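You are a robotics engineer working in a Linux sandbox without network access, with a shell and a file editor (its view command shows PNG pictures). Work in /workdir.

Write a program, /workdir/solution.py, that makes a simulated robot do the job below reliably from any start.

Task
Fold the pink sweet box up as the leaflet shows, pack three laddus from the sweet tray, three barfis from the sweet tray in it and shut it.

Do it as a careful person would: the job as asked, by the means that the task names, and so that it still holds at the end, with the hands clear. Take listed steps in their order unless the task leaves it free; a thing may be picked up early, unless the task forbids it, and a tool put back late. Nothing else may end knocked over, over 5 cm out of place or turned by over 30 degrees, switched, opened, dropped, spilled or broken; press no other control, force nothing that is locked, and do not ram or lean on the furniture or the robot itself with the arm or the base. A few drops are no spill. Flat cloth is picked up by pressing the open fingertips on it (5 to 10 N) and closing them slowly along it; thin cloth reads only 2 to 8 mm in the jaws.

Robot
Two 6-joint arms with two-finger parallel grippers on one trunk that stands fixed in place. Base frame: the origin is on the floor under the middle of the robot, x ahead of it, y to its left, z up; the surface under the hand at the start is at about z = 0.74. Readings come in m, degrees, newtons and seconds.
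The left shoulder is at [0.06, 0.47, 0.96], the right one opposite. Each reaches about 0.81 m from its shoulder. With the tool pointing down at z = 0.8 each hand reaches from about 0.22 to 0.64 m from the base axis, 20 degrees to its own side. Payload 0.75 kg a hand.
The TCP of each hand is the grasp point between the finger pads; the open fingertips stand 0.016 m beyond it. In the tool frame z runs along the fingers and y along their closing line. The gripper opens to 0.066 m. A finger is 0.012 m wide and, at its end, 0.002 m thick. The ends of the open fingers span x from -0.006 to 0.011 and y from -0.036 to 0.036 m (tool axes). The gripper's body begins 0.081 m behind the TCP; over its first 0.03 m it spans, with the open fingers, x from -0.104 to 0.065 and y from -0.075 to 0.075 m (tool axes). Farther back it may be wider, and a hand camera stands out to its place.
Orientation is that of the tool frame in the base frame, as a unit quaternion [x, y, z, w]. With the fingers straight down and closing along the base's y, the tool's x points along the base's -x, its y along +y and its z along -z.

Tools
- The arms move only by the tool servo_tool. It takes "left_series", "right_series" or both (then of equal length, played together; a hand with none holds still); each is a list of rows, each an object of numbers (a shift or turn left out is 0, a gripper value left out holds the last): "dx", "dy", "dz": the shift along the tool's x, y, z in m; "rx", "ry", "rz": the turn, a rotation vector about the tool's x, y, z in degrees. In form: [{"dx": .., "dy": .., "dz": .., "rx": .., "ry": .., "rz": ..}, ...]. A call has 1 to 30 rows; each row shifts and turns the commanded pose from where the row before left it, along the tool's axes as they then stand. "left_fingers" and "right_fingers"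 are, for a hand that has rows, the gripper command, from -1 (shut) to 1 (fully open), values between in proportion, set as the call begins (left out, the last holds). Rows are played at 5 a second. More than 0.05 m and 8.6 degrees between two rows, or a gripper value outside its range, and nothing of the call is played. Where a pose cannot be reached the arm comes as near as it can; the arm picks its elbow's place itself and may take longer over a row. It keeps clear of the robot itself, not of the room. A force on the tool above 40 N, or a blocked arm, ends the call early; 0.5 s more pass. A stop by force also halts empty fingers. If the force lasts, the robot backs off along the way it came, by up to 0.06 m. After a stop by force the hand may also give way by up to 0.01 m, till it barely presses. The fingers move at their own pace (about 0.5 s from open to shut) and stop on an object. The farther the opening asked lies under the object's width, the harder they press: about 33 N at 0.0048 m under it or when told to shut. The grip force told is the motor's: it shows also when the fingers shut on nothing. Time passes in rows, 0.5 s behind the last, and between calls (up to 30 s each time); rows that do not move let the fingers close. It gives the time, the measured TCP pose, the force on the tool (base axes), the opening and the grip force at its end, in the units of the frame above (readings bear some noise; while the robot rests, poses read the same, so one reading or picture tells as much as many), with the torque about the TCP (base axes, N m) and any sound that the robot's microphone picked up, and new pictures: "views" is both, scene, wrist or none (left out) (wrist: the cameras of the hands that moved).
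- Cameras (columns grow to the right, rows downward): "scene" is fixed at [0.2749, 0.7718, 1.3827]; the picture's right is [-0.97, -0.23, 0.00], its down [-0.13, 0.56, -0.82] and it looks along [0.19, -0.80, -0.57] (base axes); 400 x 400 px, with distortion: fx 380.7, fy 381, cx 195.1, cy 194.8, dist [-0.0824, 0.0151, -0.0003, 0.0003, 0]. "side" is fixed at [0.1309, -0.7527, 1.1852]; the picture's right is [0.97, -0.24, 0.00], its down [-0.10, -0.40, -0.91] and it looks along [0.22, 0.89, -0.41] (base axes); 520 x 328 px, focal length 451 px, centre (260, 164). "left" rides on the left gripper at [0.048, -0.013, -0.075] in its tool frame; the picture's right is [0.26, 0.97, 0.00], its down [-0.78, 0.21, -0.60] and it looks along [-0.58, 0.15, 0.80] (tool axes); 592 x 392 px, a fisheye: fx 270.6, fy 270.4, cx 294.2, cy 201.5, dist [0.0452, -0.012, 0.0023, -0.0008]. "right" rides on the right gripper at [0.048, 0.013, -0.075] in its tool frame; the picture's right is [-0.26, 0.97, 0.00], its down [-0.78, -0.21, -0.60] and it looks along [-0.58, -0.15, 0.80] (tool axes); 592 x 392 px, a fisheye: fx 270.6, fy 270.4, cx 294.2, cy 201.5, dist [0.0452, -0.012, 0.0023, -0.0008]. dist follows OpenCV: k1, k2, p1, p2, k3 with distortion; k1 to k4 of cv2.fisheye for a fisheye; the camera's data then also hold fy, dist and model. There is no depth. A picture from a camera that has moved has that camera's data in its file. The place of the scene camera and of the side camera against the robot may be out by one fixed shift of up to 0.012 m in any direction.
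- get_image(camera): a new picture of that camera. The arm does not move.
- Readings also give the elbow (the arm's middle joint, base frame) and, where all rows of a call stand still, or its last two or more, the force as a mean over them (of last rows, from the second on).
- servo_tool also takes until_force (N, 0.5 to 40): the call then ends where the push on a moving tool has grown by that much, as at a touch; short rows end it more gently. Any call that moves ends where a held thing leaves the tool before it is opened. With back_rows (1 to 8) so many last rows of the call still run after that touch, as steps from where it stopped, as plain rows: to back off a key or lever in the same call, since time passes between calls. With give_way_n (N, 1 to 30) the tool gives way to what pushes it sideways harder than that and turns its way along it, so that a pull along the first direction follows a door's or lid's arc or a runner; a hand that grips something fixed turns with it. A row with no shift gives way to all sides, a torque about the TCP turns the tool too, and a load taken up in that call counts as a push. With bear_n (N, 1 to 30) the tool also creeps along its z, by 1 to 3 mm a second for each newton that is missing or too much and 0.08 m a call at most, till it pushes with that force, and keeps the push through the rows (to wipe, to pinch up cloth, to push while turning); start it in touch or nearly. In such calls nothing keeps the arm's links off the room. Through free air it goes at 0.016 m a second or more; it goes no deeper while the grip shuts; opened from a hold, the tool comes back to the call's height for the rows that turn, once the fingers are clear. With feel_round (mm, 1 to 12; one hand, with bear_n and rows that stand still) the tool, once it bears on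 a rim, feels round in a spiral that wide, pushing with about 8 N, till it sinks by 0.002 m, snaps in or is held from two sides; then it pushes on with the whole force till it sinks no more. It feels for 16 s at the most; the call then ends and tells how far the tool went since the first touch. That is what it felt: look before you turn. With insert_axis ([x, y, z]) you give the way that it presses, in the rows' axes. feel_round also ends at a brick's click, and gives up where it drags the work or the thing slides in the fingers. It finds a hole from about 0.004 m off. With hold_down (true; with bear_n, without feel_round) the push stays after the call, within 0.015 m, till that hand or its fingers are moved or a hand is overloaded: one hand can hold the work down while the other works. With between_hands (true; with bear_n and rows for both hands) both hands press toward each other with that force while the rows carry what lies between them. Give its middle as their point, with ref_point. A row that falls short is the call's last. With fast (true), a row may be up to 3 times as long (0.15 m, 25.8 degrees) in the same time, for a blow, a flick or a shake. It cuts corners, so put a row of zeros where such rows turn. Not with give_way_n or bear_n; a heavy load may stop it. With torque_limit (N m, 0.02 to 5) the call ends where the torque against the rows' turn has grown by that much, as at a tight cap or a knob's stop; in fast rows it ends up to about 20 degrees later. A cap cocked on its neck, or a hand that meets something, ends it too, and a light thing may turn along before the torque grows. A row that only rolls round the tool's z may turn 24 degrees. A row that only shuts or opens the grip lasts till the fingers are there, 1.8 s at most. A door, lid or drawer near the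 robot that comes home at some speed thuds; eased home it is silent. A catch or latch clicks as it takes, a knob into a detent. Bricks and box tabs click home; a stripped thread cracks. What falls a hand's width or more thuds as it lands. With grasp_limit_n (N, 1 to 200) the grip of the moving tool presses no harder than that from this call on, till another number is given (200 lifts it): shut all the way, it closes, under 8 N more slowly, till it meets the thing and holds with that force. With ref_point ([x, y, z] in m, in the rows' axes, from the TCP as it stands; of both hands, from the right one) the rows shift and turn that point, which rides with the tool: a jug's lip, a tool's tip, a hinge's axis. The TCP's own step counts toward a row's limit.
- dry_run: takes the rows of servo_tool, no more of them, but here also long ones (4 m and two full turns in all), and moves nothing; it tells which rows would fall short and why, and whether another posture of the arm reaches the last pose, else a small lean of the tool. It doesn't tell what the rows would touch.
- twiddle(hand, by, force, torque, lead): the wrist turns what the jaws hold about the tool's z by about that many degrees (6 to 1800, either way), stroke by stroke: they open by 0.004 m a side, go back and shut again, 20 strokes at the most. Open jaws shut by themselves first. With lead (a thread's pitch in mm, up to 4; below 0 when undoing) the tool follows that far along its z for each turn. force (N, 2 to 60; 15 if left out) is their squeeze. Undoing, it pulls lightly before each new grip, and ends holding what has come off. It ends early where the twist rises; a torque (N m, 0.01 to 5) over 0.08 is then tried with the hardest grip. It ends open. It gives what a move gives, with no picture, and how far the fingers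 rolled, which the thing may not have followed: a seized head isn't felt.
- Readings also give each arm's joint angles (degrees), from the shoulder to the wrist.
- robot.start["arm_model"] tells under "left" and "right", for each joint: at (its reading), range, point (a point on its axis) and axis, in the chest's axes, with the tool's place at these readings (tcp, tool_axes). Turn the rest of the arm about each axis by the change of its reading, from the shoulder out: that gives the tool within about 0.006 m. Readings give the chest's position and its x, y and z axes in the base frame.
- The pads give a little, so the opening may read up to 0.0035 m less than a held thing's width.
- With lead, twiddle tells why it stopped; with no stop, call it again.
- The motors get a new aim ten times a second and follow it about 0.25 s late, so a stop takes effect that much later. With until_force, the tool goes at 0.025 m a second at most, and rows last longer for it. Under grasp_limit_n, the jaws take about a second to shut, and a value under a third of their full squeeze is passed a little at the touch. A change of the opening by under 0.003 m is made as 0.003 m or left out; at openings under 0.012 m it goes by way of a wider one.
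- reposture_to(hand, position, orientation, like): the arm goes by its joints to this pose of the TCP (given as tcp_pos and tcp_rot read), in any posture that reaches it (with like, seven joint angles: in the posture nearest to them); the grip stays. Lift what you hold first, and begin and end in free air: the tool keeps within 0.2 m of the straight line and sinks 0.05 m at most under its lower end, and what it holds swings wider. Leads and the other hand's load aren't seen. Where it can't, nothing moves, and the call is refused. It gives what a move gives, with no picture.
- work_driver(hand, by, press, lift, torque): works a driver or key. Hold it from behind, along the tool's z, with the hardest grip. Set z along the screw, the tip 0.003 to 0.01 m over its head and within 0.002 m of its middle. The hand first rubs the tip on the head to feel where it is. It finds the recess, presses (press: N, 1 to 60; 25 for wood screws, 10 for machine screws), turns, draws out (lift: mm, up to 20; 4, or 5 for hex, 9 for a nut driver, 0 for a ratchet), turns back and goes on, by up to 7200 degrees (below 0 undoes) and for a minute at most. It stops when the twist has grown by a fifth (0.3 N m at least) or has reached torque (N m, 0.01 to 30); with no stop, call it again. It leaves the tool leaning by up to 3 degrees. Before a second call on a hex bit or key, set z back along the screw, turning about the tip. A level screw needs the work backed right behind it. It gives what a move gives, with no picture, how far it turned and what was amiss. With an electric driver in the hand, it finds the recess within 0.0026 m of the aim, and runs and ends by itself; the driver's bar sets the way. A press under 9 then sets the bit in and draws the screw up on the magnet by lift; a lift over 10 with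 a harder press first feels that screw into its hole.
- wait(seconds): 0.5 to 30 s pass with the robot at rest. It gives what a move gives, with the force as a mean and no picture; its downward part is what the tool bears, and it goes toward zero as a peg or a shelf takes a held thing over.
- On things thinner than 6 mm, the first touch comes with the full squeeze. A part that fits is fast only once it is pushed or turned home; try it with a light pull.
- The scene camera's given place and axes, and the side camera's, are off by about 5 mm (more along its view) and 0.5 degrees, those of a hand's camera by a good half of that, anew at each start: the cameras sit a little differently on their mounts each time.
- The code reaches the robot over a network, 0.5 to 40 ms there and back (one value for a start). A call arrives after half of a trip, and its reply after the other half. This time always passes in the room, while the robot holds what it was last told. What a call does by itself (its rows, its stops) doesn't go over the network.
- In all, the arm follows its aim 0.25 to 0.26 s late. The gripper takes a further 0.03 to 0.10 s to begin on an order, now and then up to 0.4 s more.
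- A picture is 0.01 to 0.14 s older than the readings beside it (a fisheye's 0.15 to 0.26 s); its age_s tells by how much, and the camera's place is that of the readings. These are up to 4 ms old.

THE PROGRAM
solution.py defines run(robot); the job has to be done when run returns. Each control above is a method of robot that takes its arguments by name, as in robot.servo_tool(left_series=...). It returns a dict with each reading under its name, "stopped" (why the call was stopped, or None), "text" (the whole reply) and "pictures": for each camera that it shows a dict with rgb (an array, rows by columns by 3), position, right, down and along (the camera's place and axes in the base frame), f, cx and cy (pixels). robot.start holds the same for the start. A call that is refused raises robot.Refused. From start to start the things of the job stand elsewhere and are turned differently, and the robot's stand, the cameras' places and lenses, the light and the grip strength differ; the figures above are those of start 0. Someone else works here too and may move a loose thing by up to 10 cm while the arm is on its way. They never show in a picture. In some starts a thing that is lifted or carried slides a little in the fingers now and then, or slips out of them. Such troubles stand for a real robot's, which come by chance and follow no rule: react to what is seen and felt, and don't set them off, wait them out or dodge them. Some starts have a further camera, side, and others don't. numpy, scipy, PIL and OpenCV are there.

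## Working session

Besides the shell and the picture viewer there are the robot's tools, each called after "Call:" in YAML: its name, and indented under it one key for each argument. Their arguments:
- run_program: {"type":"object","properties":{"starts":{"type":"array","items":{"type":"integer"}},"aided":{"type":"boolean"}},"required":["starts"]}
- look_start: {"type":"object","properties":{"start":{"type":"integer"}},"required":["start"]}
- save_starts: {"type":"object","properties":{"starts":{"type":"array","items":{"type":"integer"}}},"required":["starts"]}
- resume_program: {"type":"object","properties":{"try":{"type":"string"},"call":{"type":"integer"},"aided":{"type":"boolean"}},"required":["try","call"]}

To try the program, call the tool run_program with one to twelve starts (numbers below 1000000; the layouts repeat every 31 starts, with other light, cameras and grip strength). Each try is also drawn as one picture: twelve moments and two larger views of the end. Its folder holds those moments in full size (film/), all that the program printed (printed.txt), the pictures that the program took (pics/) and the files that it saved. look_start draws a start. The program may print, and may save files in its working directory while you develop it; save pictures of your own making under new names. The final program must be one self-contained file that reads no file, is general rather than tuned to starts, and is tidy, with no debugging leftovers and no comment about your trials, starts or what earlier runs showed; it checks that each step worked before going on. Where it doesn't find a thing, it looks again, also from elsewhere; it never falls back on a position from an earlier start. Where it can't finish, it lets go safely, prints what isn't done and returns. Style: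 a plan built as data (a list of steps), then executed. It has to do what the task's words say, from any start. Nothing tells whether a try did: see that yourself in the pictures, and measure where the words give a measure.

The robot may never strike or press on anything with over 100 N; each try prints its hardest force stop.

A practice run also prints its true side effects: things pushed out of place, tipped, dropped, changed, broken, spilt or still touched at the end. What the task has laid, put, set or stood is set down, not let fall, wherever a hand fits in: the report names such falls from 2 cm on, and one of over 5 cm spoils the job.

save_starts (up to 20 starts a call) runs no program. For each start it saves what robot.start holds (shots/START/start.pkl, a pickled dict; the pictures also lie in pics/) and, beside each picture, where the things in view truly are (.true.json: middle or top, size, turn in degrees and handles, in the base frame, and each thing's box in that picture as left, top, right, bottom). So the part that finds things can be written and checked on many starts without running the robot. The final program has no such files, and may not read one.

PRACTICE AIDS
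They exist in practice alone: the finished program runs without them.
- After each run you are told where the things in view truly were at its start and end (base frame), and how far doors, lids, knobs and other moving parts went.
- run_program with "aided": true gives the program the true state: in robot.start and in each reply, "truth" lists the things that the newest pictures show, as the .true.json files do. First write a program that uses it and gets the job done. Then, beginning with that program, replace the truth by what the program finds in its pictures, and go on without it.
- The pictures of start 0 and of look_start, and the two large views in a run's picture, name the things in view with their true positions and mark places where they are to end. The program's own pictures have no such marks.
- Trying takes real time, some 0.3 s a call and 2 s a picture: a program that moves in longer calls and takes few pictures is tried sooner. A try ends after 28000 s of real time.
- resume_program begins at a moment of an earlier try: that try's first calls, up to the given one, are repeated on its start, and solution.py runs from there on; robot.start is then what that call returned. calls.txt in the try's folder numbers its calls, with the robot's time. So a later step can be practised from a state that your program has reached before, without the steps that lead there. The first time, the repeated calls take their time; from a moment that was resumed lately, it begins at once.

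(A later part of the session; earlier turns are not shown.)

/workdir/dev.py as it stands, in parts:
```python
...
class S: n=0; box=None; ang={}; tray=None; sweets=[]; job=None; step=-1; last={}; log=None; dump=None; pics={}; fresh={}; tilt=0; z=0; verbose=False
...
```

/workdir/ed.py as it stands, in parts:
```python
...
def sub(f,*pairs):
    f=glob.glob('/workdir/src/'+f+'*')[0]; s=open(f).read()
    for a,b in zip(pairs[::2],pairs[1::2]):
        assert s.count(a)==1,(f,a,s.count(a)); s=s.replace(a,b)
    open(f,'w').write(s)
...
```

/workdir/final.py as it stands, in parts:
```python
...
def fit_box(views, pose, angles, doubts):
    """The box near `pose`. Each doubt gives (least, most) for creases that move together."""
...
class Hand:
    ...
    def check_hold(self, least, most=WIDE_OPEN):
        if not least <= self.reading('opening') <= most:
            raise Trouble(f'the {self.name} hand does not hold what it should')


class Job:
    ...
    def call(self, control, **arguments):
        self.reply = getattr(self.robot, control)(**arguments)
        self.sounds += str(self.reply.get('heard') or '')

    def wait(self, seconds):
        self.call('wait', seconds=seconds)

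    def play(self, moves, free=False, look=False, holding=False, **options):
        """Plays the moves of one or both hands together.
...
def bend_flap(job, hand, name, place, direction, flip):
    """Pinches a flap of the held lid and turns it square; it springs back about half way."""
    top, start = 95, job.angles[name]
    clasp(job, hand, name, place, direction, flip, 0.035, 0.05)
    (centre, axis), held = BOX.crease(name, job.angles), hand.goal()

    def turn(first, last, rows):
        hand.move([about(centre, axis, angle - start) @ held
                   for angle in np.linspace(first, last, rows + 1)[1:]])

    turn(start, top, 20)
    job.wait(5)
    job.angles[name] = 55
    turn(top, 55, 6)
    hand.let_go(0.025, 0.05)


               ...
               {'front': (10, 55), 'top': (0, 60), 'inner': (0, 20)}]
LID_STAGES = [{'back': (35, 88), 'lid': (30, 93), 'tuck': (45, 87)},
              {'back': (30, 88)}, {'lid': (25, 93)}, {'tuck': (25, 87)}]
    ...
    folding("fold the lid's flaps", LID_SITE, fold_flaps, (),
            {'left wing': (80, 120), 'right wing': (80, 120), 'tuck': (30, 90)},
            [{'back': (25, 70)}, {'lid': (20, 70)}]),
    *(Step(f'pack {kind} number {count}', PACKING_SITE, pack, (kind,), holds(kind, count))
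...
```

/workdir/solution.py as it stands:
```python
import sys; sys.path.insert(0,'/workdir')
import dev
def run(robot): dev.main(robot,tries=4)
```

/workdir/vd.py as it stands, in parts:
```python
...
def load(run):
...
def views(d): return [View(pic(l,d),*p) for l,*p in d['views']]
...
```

View /workdir/v/m.png

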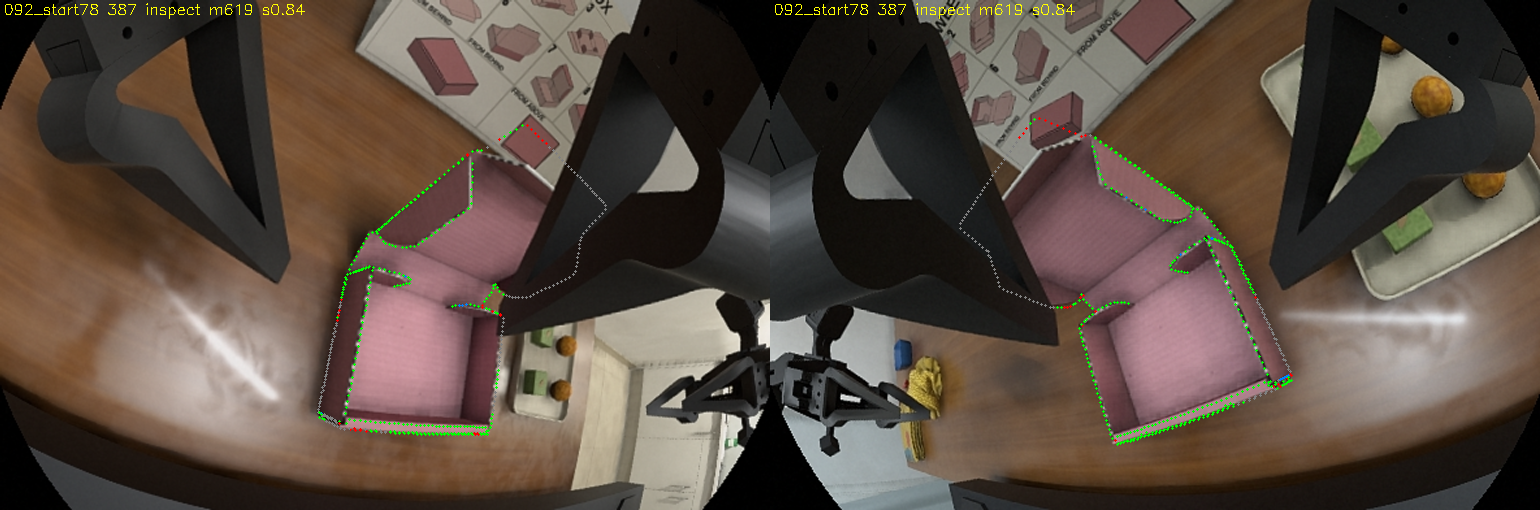

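```bash
cd /workdir && grep -ah 'fit_box.* wL .* tk ' runs/08[3-9]*/log.txt runs/09*/log.txt | sed 's/.*s0\.[0-9]* //' | cut -c1-70 | head -40; for d in runs/092*; do awk '/^=== 21/{p=1} /^=== 22/{p=0} p' $d/log.txt | grep -a 'shut_lid' | grep -av 'JOINTS\|TEXT' | tail -8 | head -5 | sed 's/^[0-9]* [0-9]*s shut_lid//; s/ o[0-9.]*\/[0-9]*//g; s/\[[-0-9,t]*\]//' | cut -c1-48 | tr '\n' '|'; echo; done
```

```text
wL 100/102.9 wR 104/103.5 tk 47/42.5 bk 37/? lid 39/? 3.5s
wL 101/102.8 wR 104/103.5 tk 44/42.4 bk 37/? lid 40/? 3.5s
wL 103/102.9 wR 104/103.5 tk 45/42.3 bk 40/? lid 37/? 3.3s
wL 102/102.9 wR 98/103.5 tk 44/42.9 bk 36/? lid 42/? 3.5s
wL 101/102.8 wR 104/103.5 tk 43/42.3 bk 37/? lid 39/? 3.5s
wL 102/102.9 wR 107/103.2 tk 46/44.4 bk 37/? lid 40/? 3.4s
wL 101/102.9 wR 98/103.5 tk 50/42.7 bk 38/? lid 34/? 3.5s
wL 102/102.9 wR 105/103.5 tk 45/41.6 bk 37/? lid 41/? 3.4s
wL 102/102.9 wR 105/103.5 tk 45/43.5 bk 44/? lid 33/? 3.4s
wL 105/102.9 wR 105/103.5 tk 46/41.9 bk 36/? lid 43/? 3.6s
wL 103/102.8 wR 106/103.5 tk 46/41.8 bk 40/? lid 36/? 3.6s
wL 101/102.4 wR 98/103.5 tk 45/42.4 bk 38/? lid 40/? 3.3s
wL 10/? wR 3/? tk 7/? bk 40/? lid -2/? 3.2s
wL 98/101.3 wR 103/103.5 tk 42/42.0 bk 40/? lid 35/? 3.6s
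wL 12/0.3 wR 2/? tk 1/? bk 34/? lid 5/-0.7 3.3s
wL 102/103.0 wR 104/103.5 tk 48/47.0 bk 45/? lid 29/? 3.4s
wL 2/? wR 6/0.1 tk 2/? bk 41/? lid -0/? 3.3s
wL 104/102.9 wR 103/103.5 tk 45/42.0 bk 39/? lid 37/? 3.4s
wL 2/0.2 wR -1/? tk -4/? bk 39/? lid -0/? 3.4s
wL 103/102.9 wR 105/103.5 tk 45/41.7 bk 37/? lid 38/? 3.4s
wL 99/102.9 wR 105/103.5 tk 42/42.1 bk 36/? lid 39/? 3.4s
wL 101/102.9 wR 104/103.5 tk 52/45.1 bk 38/? lid 38/? 3.2s
wL 104/102.9 wR 97/103.5 tk 43/41.7 bk 38/? lid 42/? 3.4s
wL 109/102.9 wR 105/103.5 tk 39/41.9 bk 36/? lid 40/? 3.3s
wL 101/102.9 wR 103/103.5 tk 44/42.1 bk 38/? lid 40/? 3.2s
wL 103/102.9 wR 104/103.5 tk 45/42.9 bk 39/? lid 38/? 3.2s
wL 101/102.9 wR 103/103.5 tk 43/41.9 bk 40/? lid 39/? 3.1s
wL 101/102.8 wR 98/103.5 tk 44/42.2 bk 39/? lid 37/? 3.4s
wL 101/102.9 wR 104/103.5 tk 45/44.5 bk 42/? lid 38/? 3.4s
wL 100/102.9 wR 98/103.5 tk -7/45.4 bk 39/? lid 34/? 3.2s
wL 102/102.9 wR 103/103.5 tk 52/45.4 bk 41/? lid 33/31.6 3.2s
wL 100/102.9 wR 104/103.5 tk 43/42.1 bk 39/? lid 38/? 3.1s
wL 103/102.8 wR 98/103.5 tk 46/42.2 bk 39/? lid 39/? 3.2s
 L3 e-2.9,-0.7,-1.0 F1,-2,4 R3 e1.6,1.2,-0.1 F2,| L5 e-2.8,0.5,-1.0 F-3,4,17  bk91 tk88 lid92 beR|>wait  | L3 e-2.7,-0.9,-1.3 F0,-1,12  bk89 tk86 lid94 be|>wait  |
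 L3 e1.0,0.4,0.2 F-0,-2,4 R3 e1.5,0.6,-2.3 F2,2,| L5 e0.8,2.1,-0.8 F-2,4,14  bk90 lid92 tk88 beR9|>wait  | L3 e0.7,1.7,-1.6 F2,0,11  bk88 lid95 tk84 beR90|>wait  |
 L3 e0.3,-0.3,-0.2 F0,-2,4 R3 e-0.5,1.5,-1.2 F2,| L5 e0.4,2.0,-2.6 F-2,3,12  bk89 lid94 tk86 beL9|>wait  beR92 | L3 e0.3,-0.0,-2.6 F0,-2,11  beR89 beL89 |>wait  lid96 tk84 |
 L3 e-0.9,-1.4,-0.3 F0,-2,5 R3 e-0.4,0.7,-0.4 F3| L5 e-0.5,2.0,-2.4 F-2,2,11  bk89 lid93 tk87 beR|>wait  | L3 e-0.4,-0.1,-2.3 F-0,0,12  bk88 lid95 tk85 be|>wait  |
 L3 e-2.2,-1.9,1.2 F-1,-1,5 R3 e-1.0,1.2,-1.3 F2| L5 e-1.5,-0.3,-1.4 F-2,3,12  bk89 tk86 lid94 be|>wait  | L3 e-2.0,-1.5,-1.7 F1,-3,10  tk84 beR89 |>wait  |
 L3 e-3.7,-1.3,-0.0 F0,-2,5 R3 e-2.7,-0.4,-1.9 F| L5 e-3.2,1.2,-1.2 F-2,3,13  bk90 tk88 lid92 beR|>wait  | L3 e-3.1,0.2,-1.6 F1,-0,11  bk88 tk85 lid95 beR|>wait  |
 L3 e-0.2,-1.2,-1.0 F1,-2,3 R3 e0.2,0.9,0.4 F1,3| L5 e-0.3,1.7,-1.5 F-4,6,17  bk91 lid92 tk88 beR|>wait  | L3 e-0.1,-1.0,-1.7 F-0,0,13  bk89 lid94 tk86 be|>wait  |
 L3 e0.1,-1.0,0.9 F1,-2,4 R3 e-0.1,1.4,0.6 F2,2,| L5 e0.5,2.3,-3.4 F-3,3,15  bk88 lid94 tk85 |>wait  | L3 e0.1,1.2,-3.2 F1,-2,8  |>wait  |
 L3 e-0.5,-1.5,2.1 F0,-2,4 R3 e-0.8,1.5,0.1 F3,2| L5 e-0.1,0.9,-0.4 F-1,5,14  bk91 tk88 lid92 beR|>wait  | L3 e-0.2,-1.0,-0.3 F-0,-0,14  beR90 beL90 |>wait  tk86 |
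 L3 e-2.3,0.5,-2.9 F2,-2,5 R3 e1.0,-0.3,0.8 F2,2| L5 e-2.2,2.3,-1.9 F-3,7,18  bk91 lid92 tk88 beR|>wait  {'stopped': 'stopped (left hand): the for| L3 e-2.4,2.3,-0.6 F1,-1,2  bk87 lid94 tk85 beR8|>wait  |
 L3 e-1.2,-1.3,-0.1 F1,-1,5 R3 e-0.0,0.4,-1.2 F2| L5 e-1.2,0.5,-0.6 F-3,6,16  bk91 tk88 lid92 beR|>wait  beL91 | L3 e-1.1,-1.0,-1.3 F0,-0,14  bk89 tk86 lid94 be|>wait  |
 L3 e-0.7,-1.0,1.7 F2,-2,4 R3 e-0.2,0.7,-0.3 F1,| L5 e-1.3,1.3,-0.4 F-2,4,13  bk90 lid92 tk88 beR|>wait  | L3 e-1.5,0.5,-1.2 F1,-3,11  bk88 lid96 tk84 beR|>wait  |
```

```bash
cd /workdir && grep -ah ">wait.*stopped" runs/0[5-9]*/log.txt | cut -c1-150; python3 - <<'E'
from ed import *
sub('e','''        self.call('wait', seconds=seconds)
''','''        self.call('wait', seconds=seconds)
        self.in_step &= not self.reply['stopped']
''')
sub('h','''    job.wait(5)
    job.angles[name] = 55
''','''    job.wait(5)
    hand.check_hold(0.001)
    job.angles[name] = 55
''')
sub('j','''            {'left wing': (80, 120), 'right wing': (80, 120), 'tuck': (30, 90)},
            [{'back': (25, 70)}, {'lid': (20, 70)}]),''','''            {'left wing': (80, 120), 'right wing': (80, 120), 'tuck': (25, 90)}, FLAP_STAGES),''',
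'''LID_STAGES = [''','''FLAP_STAGES = [{'left wing': (45, 110)}, {'right wing': (45, 110)}, {'tuck': (40, 90)},
               {'back': (25, 70)}, {'lid': (20, 70)}]
LID_STAGES = [''')
E
./build; cat > tk.py <<'E'
from vd import *
for d in [d for d in load('09') if d['kind']=='box' and d['step']==14 and d['doubts']]:
    fit=fit_box(views(d),d['pose'],d['angles'],FLAP_STAGES)
    print(d['run'],d['n'],*['%s %.0f/%.0f'%(k,fit.angles[k],d['tang'][k]) for k in('left wing','right wing','tuck','back','lid')])
E
python3 tk.py; cat src/i_packing.py
```

```text
483 1157s shut_lid>wait  {'stopped': 'stopped (left hand): the force on the tool passed its limit at 40 N (the readings are from after the stop); th'}
091_start50 387 left wing 12/0 right wing 2/0 tuck -0/0 back 34/39 lid 5/-1
091_start50 446 left wing 102/103 right wing 104/104 tuck 48/47 back 45/48 lid 29/27
091_start51 376 left wing 0/0 right wing 5/0 tuck -1/0 back 41/42 lid -0/-0
091_start51 435 left wing 103/103 right wing 103/104 tuck 46/42 back 40/41 lid 37/37
091_start52 417 left wing 2/0 right wing -1/0 tuck -4/0 back 39/39 lid -0/-1
091_start52 477 left wing 104/103 right wing 104/104 tuck 46/42 back 37/39 lid 38/37
092_start53 327 left wing 101/103 right wing 105/104 tuck 43/42 back 36/39 lid 39/37
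092_start54 311 left wing 102/103 right wing 104/104 tuck 52/45 back 38/40 lid 38/37
092_start55 336 left wing 104/103 right wing 97/104 tuck 43/42 back 38/41 lid 42/40
092_start57 325 left wing 109/103 right wing 107/104 tuck 39/42 back 36/40 lid 40/37
092_start58 302 left wing 102/103 right wing 104/104 tuck 44/42 back 38/39 lid 40/40
092_start59 305 left wing 103/103 right wing 103/104 tuck 45/43 back 39/42 lid 38/37
092_start60 300 left wing 101/103 right wing 103/104 tuck 43/42 back 40/41 lid 39/39
092_start61 346 left wing 101/103 right wing 98/104 tuck 44/42 back 39/40 lid 37/38
092_start77 326 left wing 102/103 right wing 104/104 tuck 45/44 back 42/44 lid 38/36
092_start78 387 left wing 100/103 right wing 98/104 tuck 50/45 back 39/42 lid 34/32
092_start78 402 left wing 102/103 right wing 103/104 tuck 52/45 back 41/44 lid 33/32
092_start79 303 left wing 103/103 right wing 105/104 tuck 43/42 back 39/42 lid 38/36
092_start87 313 left wing 102/103 right wing 104/104 tuck 46/42 back 39/41 lid 39/38
# ----------------------------------------------------------------------- the tray and the sweets

TRAY_LEFT_LIMIT, TRAY_LIFT = -0.10, 0.014
TRAY_POSTS = ((0.33, -0.15, 1.05), (0.28, -0.02, 1.08), (0.42, -0.24, 1.05))
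RIM_SPOTS = [(x, y) for x in (-82, 82) for y in (-37, 37)] + [(0, -122), (0, 122)]
SLOTS = {'laddu': [mm(x, 30) for x in (-49, 49, 0)], 'barfi': [mm(x, -14) for x in (-49, 49, 0)]}
SWEET_WIDTH, SWEET_LEAN, SWEET_GRIP = 0.036, 18, 3
OVER_RIM, TRAVEL_HEIGHT = 0.013, 0.057
Grasp = namedtuple('Grasp', 'sweet spin height opening')


def tray_views(job):
    for eye in TRAY_POSTS:
        target = np.array([0.42, -0.14, TABLE]) if job.tray is None else job.tray[:3, 3]
        approach(job, job.right, job.local(aimed(eye, target, 0)), WIDE_OPEN)
        job.right.watching = True
        yield job.right.view()


def find_tray(job):
    for view in tray_views(job):
        pose = fit_tray(view, job.tray)
        if pose is not None:
            job.tray = pose
            return
    raise Trouble('the tray is not to be seen')


def turned_like(pose, other):
    """The same pose of the tray, or that turned half round, whichever is nearer to the other."""
    return on_table(*pose[:2, 3], yaw_of(other) + wrap(yaw_of(pose) - yaw_of(other), 180))


def tray_route(job, goal):
    return [job.tray, *line(job.tray, turned_like(goal, job.tray), 0.008, 2.5)]


def shift_tray(job, goal):
    """Draws the tray to the goal by its rim, which it lifts a little so that nothing rattles."""
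    hand, route = job.right, tray_route(job, goal)
    grips = [at(leaning(flip + (90 if x else 0)), mm(x, y, 7.5), tip())
             for (x, y), flip in product(RIM_SPOTS, (0, 180))]
    stages = (*route[::3], route[-1])
    grip = max(grips, key=lambda pose: room(hand.name, [place @ pose for place in stages]))
    hand.point = tip()
    hand.swing(job.local(shifted(job.tray @ grip, UP * 0.07)), opening=0.034, look=True)
    seen = fit_tray(hand.view(), job.tray)
    if seen is None or not is_near(turned_like(seen, job.tray), job.tray, 0.025, 8):
        raise Trouble('the tray is not where it was')
    job.tray = turned_like(seen, job.tray)
    if job.tray_home is None:
        job.tray_home = job.tray
    pose = job.local(job.tray @ grip)
    hand.through([shifted(pose, UP * 0.035)], free=True)
    hand.through([pose], free=True)
    hand.grip(0.001, 0.008)
    route = tray_route(job, goal)
    path = [job.local(place @ grip) for place in route]
    hand.through([*(shifted(pose, UP * TRAY_LIFT) for pose in path), path[-1]], 0.012)
    job.tray = route[-1]
    hand.let_go(0.025, 0.07)


def tray_is_aside(job):
    find_tray(job)
    return TRAY.points(job.tray, {})[:, 1].max() < TRAY_LEFT_LIMIT + 0.008


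def put_tray_aside(job):
    find_tray(job)
    if TRAY.points(job.tray, {})[:, 1].max() > TRAY_LEFT_LIMIT:
        x, y = job.tray[:2, 3]
        shift_tray(job, on_table(np.clip(x, 0.415, 0.44), min(y, TRAY_LEFT_LIMIT - 0.098), 90))


def tray_is_home(job):
    if job.tray_home is None:
        return True
    find_tray(job)
    return is_near(job.tray, turned_like(job.tray_home, job.tray), 0.02, 10)


def put_tray_back(job):
    """Pushes the box off the tray's place, if it stands on it, and slides the tray there."""
    if tray_is_home(job):
        return
    inspect(job)
    x, y, _ = np.concatenate([TRAY.points(job.local(pose), {})
                              for pose in tray_route(job, job.tray_home)]).T
    overlap = y[np.abs(x) < 0.11].max(initial=-1) + 0.085
    if overlap > 0 and job.angles['inner'] > 70:
        stop_front(job, job.right)
        job.right.through([shifted(job.right.goal(), Y * overlap)], 0.006)
        job.box = job.box @ frame(origin=Y * overlap)
        job.right.through([shifted(job.right.goal(), mm(0, -20, 60))])
        inspect(job)
    shift_tray(job, job.tray_home)


def is_in_box(job, sweet):
    return (np.abs(job.local(sweet.pose)[:2, 3]) < INSIDE + 0.008).all()


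def count_packed(job, kind):
    """Looks into the box and counts the sweets of this kind."""
    hand = job.right
    hand.point = tip()
    hover(job, hand, hand.at(leaning(90, 0, -SWEET_LEAN), mm(0, -25, 135)), WIDE_OPEN)
    hand.watching, view = True, hand.view()
    sweets = [sweet for each in KINDS for sweet in find_sweets(view, each) if is_in_box(job, sweet)]
    job.packed = [(sweet.kind, job.local(sweet.pose)[:2, 3]) for sweet in sweets]
    return sum(sweet.kind == kind for sweet in sweets)


def free_slot(job, kind):
    taken = np.array([place for _, place in job.packed] + [(1, 1)])
    spare = list(grid((-0.05, 0.05), (-0.02, 0.034), step=0.006))
    return max(SLOTS[kind] + SLOTS['barfi'] + SLOTS['laddu'] + spare,
               key=lambda slot: min(length(taken - slot).min(), 0.039))


def hand_on(grasp):
    """The hand's pose on a sweet, in the sweet's frame; the hand leans back from its own x."""
    middle = KINDS[grasp.sweet.kind].height / 2
    axes = rotation(UP * (grasp.spin - 90)) @ leaning(90, 0, -SWEET_LEAN)
    return at(axes, UP * middle + axes[:, 2] * (middle - grasp.height) / cos(SWEET_LEAN), tip())


def choose_grasp(job, sweets, kind):
    """The sweet and the way to take it that leave the fingers most room, with little turning."""
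    fixed = [BOX.points(job.box, job.angles), put(job.tray, TRAY_RIM)]
    bodies = [put(sweet.pose, KINDS[sweet.kind].body) for sweet in sweets]
    swept = {opening: np.concatenate([HAND_BODY] + [
        finger_surface(finger, width)
        for finger, width in product((-1, 1), np.linspace(SWEET_WIDTH, opening, 4))])
        for opening in (0.056, 0.046)}
    spins, costs = range(0, 360, 90 if kind == 'barfi' else 15), []
    for index, sweet in enumerate(sweets):
        if sweet.kind != kind:
            continue
        obstacles = cKDTree(np.concatenate(fixed + bodies[:index] + bodies[index + 1:]))
        for spin, height, opening in product(spins, (KINDS[kind].grip, OVER_RIM), swept):
            grasp = Grasp(sweet, spin, height, opening)
            pose = sweet.pose @ hand_on(grasp)
            gaps = obstacles.query(put(pose, swept[opening]), distance_upper_bound=0.015)[0]
            turn = wrap(yaw_of(sweet.pose) + spin - yaw_of(job.box) - 90)
            tries = sum(is_near(pose, other, 0.015, 25) for other in job.grasps_tried)
            costs.append((20 / (min(gaps.min() / MM, 15) + 1) - min(room('right', [pose]), 3)
                          + abs(turn) / 90 + 1.5 * (height == OVER_RIM) + (opening < 0.05)
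                          + 2 * tries, grasp))
    return min(costs, key=lambda entry: entry[0])[1]


def grip_gently(hand):
    """Closes the fingers on a sweet; they rise while they drag on the tray. Returns by how much."""
    for lift in np.arange(0, 0.007, 0.002):
        hand.stay(6, opening=0, grasp_limit_n=SWEET_GRIP)
        if hand.reading('opening') < SWEET_WIDTH + 0.002:
            hand.check_hold(SWEET_WIDTH / 2)
            return lift
        hand.rise(0.002)
    raise Trouble('the fingers do not close on the sweet')


def take_sweet(job, kind):
    """Takes a sweet that is not yet packed; returns the hand's pose on it, with its x along Y."""
    hand = job.right
    for view in tray_views(job):
        sweets = [sweet for each in KINDS for sweet in find_sweets(view, each)
                  if not is_in_box(job, sweet)]
        if any(sweet.kind == kind for sweet in sweets):
            break
    else:
        raise Trouble(f'no {kind} is to be seen')
    tray = fit_tray(view, job.tray)
    if tray is not None:
        job.tray = tray
    grasp = choose_grasp(job, sweets, kind)
    place = grasp.sweet.pose
    job.grasps_tried.append(place @ hand_on(grasp))
    hand.point = tip()
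    hand.swing(job.local(shifted(place @ hand_on(grasp), UP * 0.06)), opening=0.056, look=True)
    seen, share = fit_sweet(hand.view(), kind, place[:3, 3])
    step = gap(place, seen.pose)
    if share < 0.5 or length(step[:2]) > 0.015:
        raise Trouble(f'the {kind} is not where it was')
    turn = wrap(step[5], 90) if kind == 'barfi' else 0
    pose = job.local(shifted(place @ frame(rotation(UP * turn)), step[:3]) @ hand_on(grasp))
    hand.through([shifted(pose, UP * 0.04)], 0.012, opening=grasp.opening, free=True)
    hand.through([pose], 0.012, free=True)
    return shifted(hand_on(grasp._replace(spin=90)), UP * grip_gently(hand))


def set_down(hand, pose, width):
    above = pose.copy()
    above[2, 3] = hand.goal()[2, 3]
    hand.through([above, pose], holding=True)
    hand.stay(3, opening=width + 0.009)
    hand.rise(0.07)


def carrying_way(job, over_tray, other):
    """Poses from over the tray to another one; the sweet turns the way that the wrist allows."""
    turn = gap(over_tray, other)[5]
    long_way = [about(put(over_tray, tip()), UP, (turn - 360 * np.sign(turn)) * part) @ over_tray
                for part in (1 / 3, 2 / 3)]

    def lack(way):
        path = [pose for leg in zip(way, way[1:]) for pose in line(*leg, 0.03, 15)]
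        return max(-room('right', [job.box @ pose for pose in (way[0], *path)]), 3)

    return min([over_tray, other], [over_tray, *long_way, other], key=lack)


def pack(job, kind):
    """Carries a sweet into the box; if anything is amiss on the way, it goes back to the tray."""
    hand = job.right
    grasp = take_sweet(job, kind)
    width, source = hand.reading('opening'), job.box @ hand.goal()
    over_tray = shifted(source, UP * (TRAVEL_HEIGHT - TRAY_FLOOR))
    place = shifted(grasp, np.r_[free_slot(job, kind), CARD])
    try:
        way = carrying_way(job, job.local(over_tray), shifted(place, UP * (TRAVEL_HEIGHT - CARD)))
        hand.through(way, 0.018, free=True, holding=True, look=True)
        hand.check_hold(0.7 * width)
        sight_box(job, hand)
        set_down(hand, place, width)
    except Trouble:
        if abs(hand.reading('opening') - width) < 0.006:
            hand.move([hand.pose()])
            hand.rise(job.local(over_tray)[2, 3] - hand.pose()[2, 3])
            hand.through(carrying_way(job, job.local(over_tray), hand.goal())[::-1], holding=True)
            set_down(hand, job.local(source), width)
        raise
```

```bash
cd /workdir && grep -ah 'grip_gently R6' runs/083*/log.txt runs/09[12]*/log.txt | sed 's/.* o\([0-9.]*\)\/\([0-9]*\).*/\2/' | sort -n | uniq -c | tr '\n' ';'; echo; grep -ah ' pack R[0-9]* \|pack>set_down R' runs/083*/log.txt runs/09[12]*/log.txt | sed 's/.* o\([0-9.]*\)\/\([0-9]*\).*/\2/' | sort -n | uniq -c | tr '\n' ';'; echo; grep -ah 'grip_gently R6' runs/092*/log.txt | sed 's/.* o\([0-9.]*\/[0-9]*\).*/\1/' | tr '\n' ' '; echo; grep -a '^=== 1[5-9]' runs/092_start60/log.txt
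cat >> dev.py <<'E'
def grip_with(force):
    def pre(job): F.SWEET_GRIP=force; F.SWEET_WIDTH=0.036
    return pre
E
./stub "stop=16,tries=1,pre=dev.grip_with(12)"
```

```text
      5 1;     49 2;     28 3;     22 4;     15 5;     34 6;      7 7;      6 8;      1 9;      1 10;
    168 0;      3 1;     63 2;     85 3;    164 4;     22 5;      1 6;
33.0/6 34.5/5 34.2/6 34.8/4 35.1/6 35.1/4 34.4/2 33.8/6 34.3/4 35.6/2 34.7/6 35.5/3 34.0/3 34.9/2 34.6/2 34.6/8 34.7/5 35.3/3 33.9/6 33.6/6 35.2/7 35.8/6 34.9/6 35.5/1 34.4/2 35.3/6 34.2/2 35.8/3 35.6/3 35.8/2 34.2/1 33.3/4 33.6/4 33.6/5 34.6/6 34.9/6 34.6/6 35.0/3 35.0/2 34.6/2 35.7/1 35.0/3 35.0/4 34.4/2 34.8/8 34.8/7 35.2/8 35.5/2 35.5/2 32.9/2 33.9/6 35.1/8 35.4/2 35.5/5 35.4/2 34.2/2 34.0/3 33.8/5 35.0/3 34.8/6 35.0/3 34.9/2 34.2/2 33.8/5 34.2/6 35.3/2 35.6/3 34.6/2 34.8/7 34.6/3 35.0/4 35.2/3 35.5/5 
=== 15 pack laddu number 1 @300
=== 16 pack laddu number 2 @318
=== 17 pack laddu number 3 @328
=== 18 pack barfi number 1 @338
=== 19 pack barfi number 2 @348
```

Call:
resume_program:
  try: "092_start60"
  call: 300
  aided: true

```text
start 60: the program ran to its end; ended at 803 s after 18 calls; force stops 0; side effects: sw tray was pushed out of place; picture: runs/093_start60/film.png
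truly, at the start (base frame, m): pink sweet box middle [0.321, 0.131, 0.741], turned -88.0 degrees; laddu middle [0.468, -0.084, 0.76], turned -74.0 degrees; pink sweet box inside top [0.323, 0.131, 0.743], turned -88.0 degrees; laddu middle [0.489, -0.156, 0.76], turned -34.0 degrees; laddu middle [0.511, -0.228, 0.76], turned 6.0 degrees; barfi middle [0.395, -0.106, 0.754], turned -168.0 degrees; barfi middle [0.417, -0.178, 0.754], turned -163.0 degrees; barfi middle [0.438, -0.25, 0.754], turned -158.0 degrees; sweet tray middle [0.453, -0.167, 0.747], turned -164.0 degrees; pink sweet box right side middle [0.326, 0.017, 0.741], turned to 0.0 degrees (shut 90.0, open 0.0); pink sweet box right back ear middle [0.417, 0.021, 0.741], turned to 0.0 degrees (shut 90.0, open 0.0); pink sweet box back wall middle [0.413, 0.135, 0.741], turned to -0.0 degrees (shut 90.0, open 0.0); pink sweet box right front ear middle [0.232, 0.013, 0.741], turned to -0.0 degrees (shut 90.0, open 0.0); pink sweet box front wall middle [0.229, 0.127, 0.741], turned to -0.0 degrees (shut 90.0, open 0.0); pink sweet box right lid wing middle [0.506, 0.035, 0.741], turned to 0.0 degrees (shut 90.0, open 0.0); pink sweet box wall top middle [0.204, 0.126, 0.741], turned to -0.0 degrees (shut 90.0, open 0.0)
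truly, at the end (base frame, m): pink sweet box middle [0.323, 0.048, 0.741], turned 5.0 degrees; laddu middle [0.272, 0.073, 0.759], turned 46.0 degrees; pink sweet box inside top [0.323, 0.049, 0.743], turned 5.0 degrees; laddu middle [0.366, -0.158, 0.76], turned 0.0 degrees; laddu middle [0.517, -0.158, 0.76], turned 82.0 degrees; barfi middle [0.367, -0.235, 0.754], turned -93.0 degrees; barfi middle [0.442, -0.234, 0.754], turned -89.0 degrees; barfi middle [0.517, -0.234, 0.754], turned -84.0 degrees; pink sweet box wall top middle [0.329, -0.018, 0.787], turned to 87.1 degrees (shut 90.0, open 0.0); pink sweet box inner wall middle [0.329, -0.014, 0.765], turned to 92.0 degrees (shut 90.0, open 0.0); pink sweet box front wall middle [0.329, -0.021, 0.764], turned to 89.4 degrees (shut 90.0, open 0.0); pink sweet box right front ear middle [0.392, -0.013, 0.764], turned to 89.6 degrees (shut 90.0, open 0.0); pink sweet box left front ear middle [0.266, -0.023, 0.764], turned to 89.6 degrees (shut 90.0, open 0.0); pink sweet box lid flap middle [0.313, 0.165, 0.912], turned to 42.0 degrees (shut 90.0, open 0.0); pink sweet box right side middle [0.415, 0.056, 0.764], turned to 89.6 degrees (shut 90.0, open 0.0); pink sweet box lid middle [0.313, 0.162, 0.834], turned to 37.8 degrees (shut 90.0, open 0.0)
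truly, parts that move: pink sweet box right side turns from 90 (shut) to 0 (open) degrees: 0 at the start, 0 to 137.6 on the way, 89.6 at the end; pink sweet box right back ear turns from 90 (shut) to 0 (open) degrees: 0 at the start, -6.6 to 152.1 on the way, 88.5 at the end; pink sweet box back wall turns from 90 (shut) to 0 (open) degrees: -0 at the start, -0.7 to 90.6 on the way, 41.3 at the end; pink sweet box right front ear turns from 90 (shut) to 0 (open) degrees: -0 at the start, -6.6 to 142 on the way, 89.6 at the end; pink sweet box front wall turns from 90 (shut) to 0 (open) degrees: -0 at the start, -0 to 90.7 on the way, 89.4 at the end; pink sweet box right lid wing turns from 90 (shut) to 0 (open) degrees: 0 at the start, -0.3 to 172 on the way, 103.5 at the end; pink sweet box wall top turns from 90 (shut) to 0 (open) degrees: -0 at the start, -0 to 94.2 on the way, 87.1 at the end; pink sweet box inner wall turns from 90 (shut) to 0 (open) degrees: 0 at the start, 0 to 110.3 on the way, 92 at the end
```

```bash
cd /workdir && grep -a 'pack' runs/093_start60/log.txt | cut -c1-150; echo; cat runs/093_start60/calls.txt | tail -12 | cut -c1-200; ./stub "stop=16,tries=1,pre=dev.grip_with(200)"
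```

```text
=== 15 pack laddu number 1 @300
309 782s pack>take_sweet>tray_views L11 e-0.4,-2.0,0.3 F-3,-0,-0 o66.1/0 R11 e-0.3,-0.4,0.2 F-3,-3,-1 o66.1/0  
310 786s pack>take_sweet>swing R16 e0.0,1.3,-0.1 F0,0,2 o55.9/0  
311 787s pack>take_sweet R2 e-0.3,0.5,0.2 F-2,-1,1 o55.9/0  
312 788s pack>take_sweet R4 e0.6,-0.3,0.2 F1,-0,0 o55.9/0  
313 791s pack>take_sweet>grip_gently R6 e0.2,-0.4,-0.2 F1,-1,3 o32.3/10  
314 796s pack R21 e-2.0,1.0,1.2 F-1,-4,-1 o32.3/10  bk41 
315 798s pack>set_down R7 e-1.2,-0.2,-0.2 F0,0,1 o32.3/10  
316 800s pack>set_down R3 e-0.6,0.2,-0.2 F-1,-0,-1 o41.4/0 [323,48,741,5] 
317 801s pack>set_down>rise R4 e-1.1,-0.5,-2.7 F1,0,-1 o41.4/0  
318 802s count_packed>hover R5 e1.4,0.6,-2.7 F3,2,-1 o66.1/0  

307 774.5 s servo_tool
308 779.0 s servo_tool
309 781.9 s servo_tool
310 786.1 s servo_tool
311 787.0 s servo_tool
312 788.4 s servo_tool
313 791.3 s servo_tool
314 796.1 s servo_tool
315 798.3 s servo_tool
316 799.6 s servo_tool
317 801.0 s servo_tool
318 802.5 s servo_tool
```

Call:
resume_program:
  try: "092_start60"
  call: 300
  aided: true

```text
start 60: the program ran to its end; ended at 802 s after 19 calls; force stops 0; side effects: laddu broken; sw tray was pushed out of place; picture: runs/094_start60/film.png
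truly, at the start (base frame, m): pink sweet box middle [0.321, 0.131, 0.741], turned -88.0 degrees; laddu middle [0.468, -0.084, 0.76], turned -74.0 degrees; pink sweet box inside top [0.323, 0.131, 0.743], turned -88.0 degrees; laddu middle [0.489, -0.156, 0.76], turned -34.0 degrees; laddu middle [0.511, -0.228, 0.76], turned 6.0 degrees; barfi middle [0.395, -0.106, 0.754], turned -168.0 degrees; barfi middle [0.417, -0.178, 0.754], turned -163.0 degrees; barfi middle [0.438, -0.25, 0.754], turned -158.0 degrees; sweet tray middle [0.453, -0.167, 0.747], turned -164.0 degrees; pink sweet box right side middle [0.326, 0.017, 0.741], turned to 0.0 degrees (shut 90.0, open 0.0); pink sweet box right back ear middle [0.417, 0.021, 0.741], turned to 0.0 degrees (shut 90.0, open 0.0); pink sweet box back wall middle [0.413, 0.135, 0.741], turned to -0.0 degrees (shut 90.0, open 0.0); pink sweet box right front ear middle [0.232, 0.013, 0.741], turned to -0.0 degrees (shut 90.0, open 0.0); pink sweet box front wall middle [0.229, 0.127, 0.741], turned to -0.0 degrees (shut 90.0, open 0.0); pink sweet box right lid wing middle [0.506, 0.035, 0.741], turned to 0.0 degrees (shut 90.0, open 0.0); pink sweet box wall top middle [0.204, 0.126, 0.741], turned to -0.0 degrees (shut 90.0, open 0.0)
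truly, at the end (base frame, m): pink sweet box middle [0.324, 0.049, 0.741], turned 5.0 degrees; laddu middle [0.272, 0.074, 0.759], turned 5.0 degrees; pink sweet box inside top [0.324, 0.05, 0.743], turned 5.0 degrees; laddu middle [0.441, -0.158, 0.76], turned 40.0 degrees; laddu middle [0.517, -0.158, 0.76], turned 82.0 degrees; barfi middle [0.367, -0.235, 0.754], turned -93.0 degrees; barfi middle [0.442, -0.234, 0.754], turned -89.0 degrees; barfi middle [0.517, -0.234, 0.754], turned -84.0 degrees; pink sweet box wall top middle [0.33, -0.017, 0.787], turned to 87.1 degrees (shut 90.0, open 0.0); pink sweet box inner wall middle [0.33, -0.013, 0.765], turned to 92.0 degrees (shut 90.0, open 0.0); pink sweet box front wall middle [0.33, -0.02, 0.764], turned to 89.4 degrees (shut 90.0, open 0.0); pink sweet box lid flap middle [0.314, 0.166, 0.912], turned to 42.0 degrees (shut 90.0, open 0.0); pink sweet box right side middle [0.416, 0.057, 0.764], turned to 89.6 degrees (shut 90.0, open 0.0); pink sweet box lid middle [0.314, 0.163, 0.834], turned to 37.9 degrees (shut 90.0, open 0.0); pink sweet box left side middle [0.233, 0.04, 0.764], turned to 90.8 degrees (shut 90.0, open 0.0); pink sweet box right lid wing middle [0.398, 0.155, 0.84], turned to 103.5 degrees (shut 90.0, open 0.0)
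truly, parts that move: pink sweet box right side turns from 90 (shut) to 0 (open) degrees: 0 at the start, 0 to 89.6 on the way, 89.6 at the end; pink sweet box right back ear turns from 90 (shut) to 0 (open) degrees: 0 at the start, 0 to 88.6 on the way, 88.5 at the end; pink sweet box back wall turns from 90 (shut) to 0 (open) degrees: -0 at the start, -0 to 41.1 on the way, 41.1 at the end; pink sweet box right front ear turns from 90 (shut) to 0 (open) degrees: -0 at the start, -0 to -0 on the way, -0 at the end; pink sweet box front wall turns from 90 (shut) to 0 (open) degrees: -0 at the start, -0 to 89.5 on the way, 89.4 at the end; pink sweet box right lid wing turns from 90 (shut) to 0 (open) degrees: 0 at the start, 0 to 103.5 on the way, 103.5 at the end; pink sweet box wall top turns from 90 (shut) to 0 (open) degrees: -0 at the start, -0 to 88.1 on the way, 87.1 at the end; pink sweet box left lid wing turns from 90 (shut) to 0 (open) degrees: 102.9 at the start, 102.7 to 102.9 on the way, 102.7 at the end
```

```bash
cd /workdir && cat >> dev.py <<'E'
def grip_series(forces):
    def pre(job):
        f=F.grip_gently
        def g(hand): F.SWEET_GRIP=forces[S.step]; return f(hand)
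        F.grip_gently=g
    return pre
E
./stub "stop=21,tries=1,pre=dev.grip_series({15:10,16:14,17:19,18:8,19:12,20:17})"
```

```text
(no output)
```

Call:
resume_program:
  try: "092_start60"
  call: 300
  aided: true

```text
start 60: the program ran to its end; ended at 917 s after 68 calls; force stops 0; side effects: sw tray was pushed out of place; picture: runs/095_start60/film.png
truly, at the start (base frame, m): pink sweet box middle [0.321, 0.131, 0.741], turned -88.0 degrees; laddu middle [0.468, -0.084, 0.76], turned -74.0 degrees; pink sweet box inside top [0.323, 0.131, 0.743], turned -88.0 degrees; laddu middle [0.489, -0.156, 0.76], turned -34.0 degrees; laddu middle [0.511, -0.228, 0.76], turned 6.0 degrees; barfi middle [0.395, -0.106, 0.754], turned -168.0 degrees; barfi middle [0.417, -0.178, 0.754], turned -163.0 degrees; barfi middle [0.438, -0.25, 0.754], turned -158.0 degrees; sweet tray middle [0.453, -0.167, 0.747], turned -164.0 degrees; pink sweet box right side middle [0.326, 0.017, 0.741], turned to 0.0 degrees (shut 90.0, open 0.0); pink sweet box right back ear middle [0.417, 0.021, 0.741], turned to 0.0 degrees (shut 90.0, open 0.0); pink sweet box back wall middle [0.413, 0.135, 0.741], turned to -0.0 degrees (shut 90.0, open 0.0); pink sweet box right front ear middle [0.232, 0.013, 0.741], turned to -0.0 degrees (shut 90.0, open 0.0); pink sweet box front wall middle [0.229, 0.127, 0.741], turned to -0.0 degrees (shut 90.0, open 0.0); pink sweet box right lid wing middle [0.506, 0.035, 0.741], turned to 0.0 degrees (shut 90.0, open 0.0); pink sweet box wall top middle [0.204, 0.126, 0.741], turned to -0.0 degrees (shut 90.0, open 0.0)
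truly, at the end (base frame, m): pink sweet box middle [0.321, 0.046, 0.741], turned 5.0 degrees; laddu middle [0.27, 0.073, 0.759], turned 5.0 degrees; pink sweet box inside top [0.321, 0.048, 0.743], turned 5.0 degrees; laddu middle [0.369, 0.078, 0.759], turned 43.0 degrees; laddu middle [0.321, 0.076, 0.759], turned 85.0 degrees; barfi middle [0.274, 0.028, 0.753], turned -85.0 degrees; barfi middle [0.372, 0.04, 0.753], turned -84.0 degrees; barfi middle [0.322, 0.03, 0.753], turned -85.0 degrees; pink sweet box wall top middle [0.327, -0.019, 0.787], turned to 86.9 degrees (shut 90.0, open 0.0); pink sweet box inner wall middle [0.327, -0.016, 0.765], turned to 92.2 degrees (shut 90.0, open 0.0); pink sweet box front wall middle [0.327, -0.023, 0.764], turned to 89.4 degrees (shut 90.0, open 0.0); pink sweet box lid flap middle [0.311, 0.164, 0.912], turned to 42.0 degrees (shut 90.0, open 0.0); pink sweet box right side middle [0.413, 0.054, 0.764], turned to 89.0 degrees (shut 90.0, open 0.0); pink sweet box lid middle [0.312, 0.161, 0.834], turned to 37.8 degrees (shut 90.0, open 0.0); pink sweet box left side middle [0.23, 0.039, 0.764], turned to 89.2 degrees (shut 90.0, open 0.0); pink sweet box right lid wing middle [0.396, 0.153, 0.84], turned to 103.4 degrees (shut 90.0, open 0.0)
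truly, parts that move: pink sweet box right side turns from 90 (shut) to 0 (open) degrees: 0 at the start, 0 to 89.6 on the way, 89 at the end; pink sweet box right back ear turns from 90 (shut) to 0 (open) degrees: 0 at the start, 0 to 88.6 on the way, 88.6 at the end; pink sweet box back wall turns from 90 (shut) to 0 (open) degrees: -0 at the start, -0 to 41.2 on the way, 41.2 at the end; pink sweet box right front ear turns from 90 (shut) to 0 (open) degrees: -0 at the start, -0 to 89.6 on the way, 89.6 at the end; pink sweet box front wall turns from 90 (shut) to 0 (open) degrees: -0 at the start, -0 to 89.5 on the way, 89.4 at the end; pink sweet box right lid wing turns from 90 (shut) to 0 (open) degrees: 0 at the start, 0 to 103.5 on the way, 103.4 at the end; pink sweet box wall top turns from 90 (shut) to 0 (open) degrees: -0 at the start, -0 to 87.9 on the way, 86.9 at the end; pink sweet box left lid wing turns from 90 (shut) to 0 (open) degrees: 102.9 at the start, 102.7 to 102.9 on the way, 102.7 at the end
```

```bash
cd /workdir && grep -a 'grip_gently\| pack R\|^===' runs/095_start60/log.txt | cut -c1-100
```

```text
=== 15 pack laddu number 1 @300
313 791s pack>take_sweet>grip_gently R6 e0.2,-0.7,-1.3 F0,1,5 o33.4/8  
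314 795s pack R19 e-0.9,1.1,2.3 F-1,-4,0 o33.1/8  
=== 16 pack laddu number 2 @318
323 814s pack>take_sweet>grip_gently R6 e-2.0,-1.4,-2.7 F-0,-0,2 o31.9/13  
324 818s pack R20 e0.5,-1.6,0.6 F-4,-4,1 o31.9/14  
=== 17 pack laddu number 3 @328
333 836s pack>take_sweet>grip_gently R6 e-0.5,-0.7,-1.9 F-1,0,0 o31.9/15  
334 841s pack R23 e-1.0,1.0,1.9 F-1,-2,0 o31.9/15  
=== 18 pack barfi number 1 @338
343 860s pack>take_sweet>grip_gently R6 e-0.9,-0.9,-1.2 F-0,-0,1 o35.0/5  
344 865s pack R23 e-0.3,0.4,0.9 F-2,-3,-1 o33.8/7  
=== 19 pack barfi number 2 @348
353 883s pack>take_sweet>grip_gently R6 e-1.2,-0.8,-1.7 F-0,0,4 o33.8/10  
354 887s pack R21 e-3.0,1.8,1.7 F-2,-3,0 o33.4/10  
=== 20 pack barfi number 3 @358
363 905s pack>take_sweet>grip_gently R6 e1.5,-0.1,-1.0 F1,-0,4 o32.3/16  
364 911s pack R24 e0.1,0.9,1.2 F-3,-3,0 o31.9/15  
```

```bash
cd /workdir && ./build && cp final.py solution.py && rm -rf exp/src_096 && cp -r src exp/src_096 && cp final.py exp/final_096.py; awk 'length>100' solution.py | wc -l; grep -n '#' solution.py | grep -v '^[0-9]*:# ---'; grep -n 'open(\|print(\|import \|truth' solution.py; python3 -m pyflakes solution.py 2>&1 | head; sed -n 1,22p solution.py
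```

```text
0
153:# What the hands keep clear of: the robot's platform and the leaflet that leans at the far side.
395:# A sweet: its height, how high the fingertips take it, a few points round it, and many.
451:        # The floor and the leaflet are pale too: only what stands out counts for the tray.
687:    # Where the floor or a glare lies behind the rim, that shows no edge.
960:# The direction, in tool axes, in which a hand's camera sees best past the fingers.
965:# Places of the left and the right camera: from which the box is watched, and out of the way.
971:# Places of a hand's camera, and headings, from which the flat blank is sighted.
2035:# Where the box has to lie for each stage, so that both arms reach it.
2044:# A step brings the box to its site, acts, measures the creases that are then in doubt, and checks.
7:import re
8:from collections import namedtuple
9:from itertools import product
11:import cv2
12:import numpy as np
13:from scipy.optimize import least_squares
14:from scipy.spatial import cKDTree
15:from scipy.spatial.transform import Rotation
2168:            print(f'Could not {step.name}: {trouble}.')
2169:            print('Not done:', '; '.join(later.name for later in undone))
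2171:    print('The box is folded, packed and shut.')
python3.13: No module named pyflakes
"""Folds the pink sweet box, packs three laddus and three barfis in it and shuts it.

Lengths are in metres and angles in degrees, but joint angles are in radians and places on the
blank in millimetres. The box's frame lies on the table under the middle of its base, with X to
the right and Y toward the lid. Poses are 4 x 4 matrices.
"""
import re
from collections import namedtuple
from itertools import product

import cv2
import numpy as np
from scipy.optimize import least_squares
from scipy.spatial import cKDTree
from scipy.spatial.transform import Rotation

MM = 0.001
X, Y, UP = np.eye(3)
NO_PUSH = np.zeros(3)
TABLE = 0.74
```

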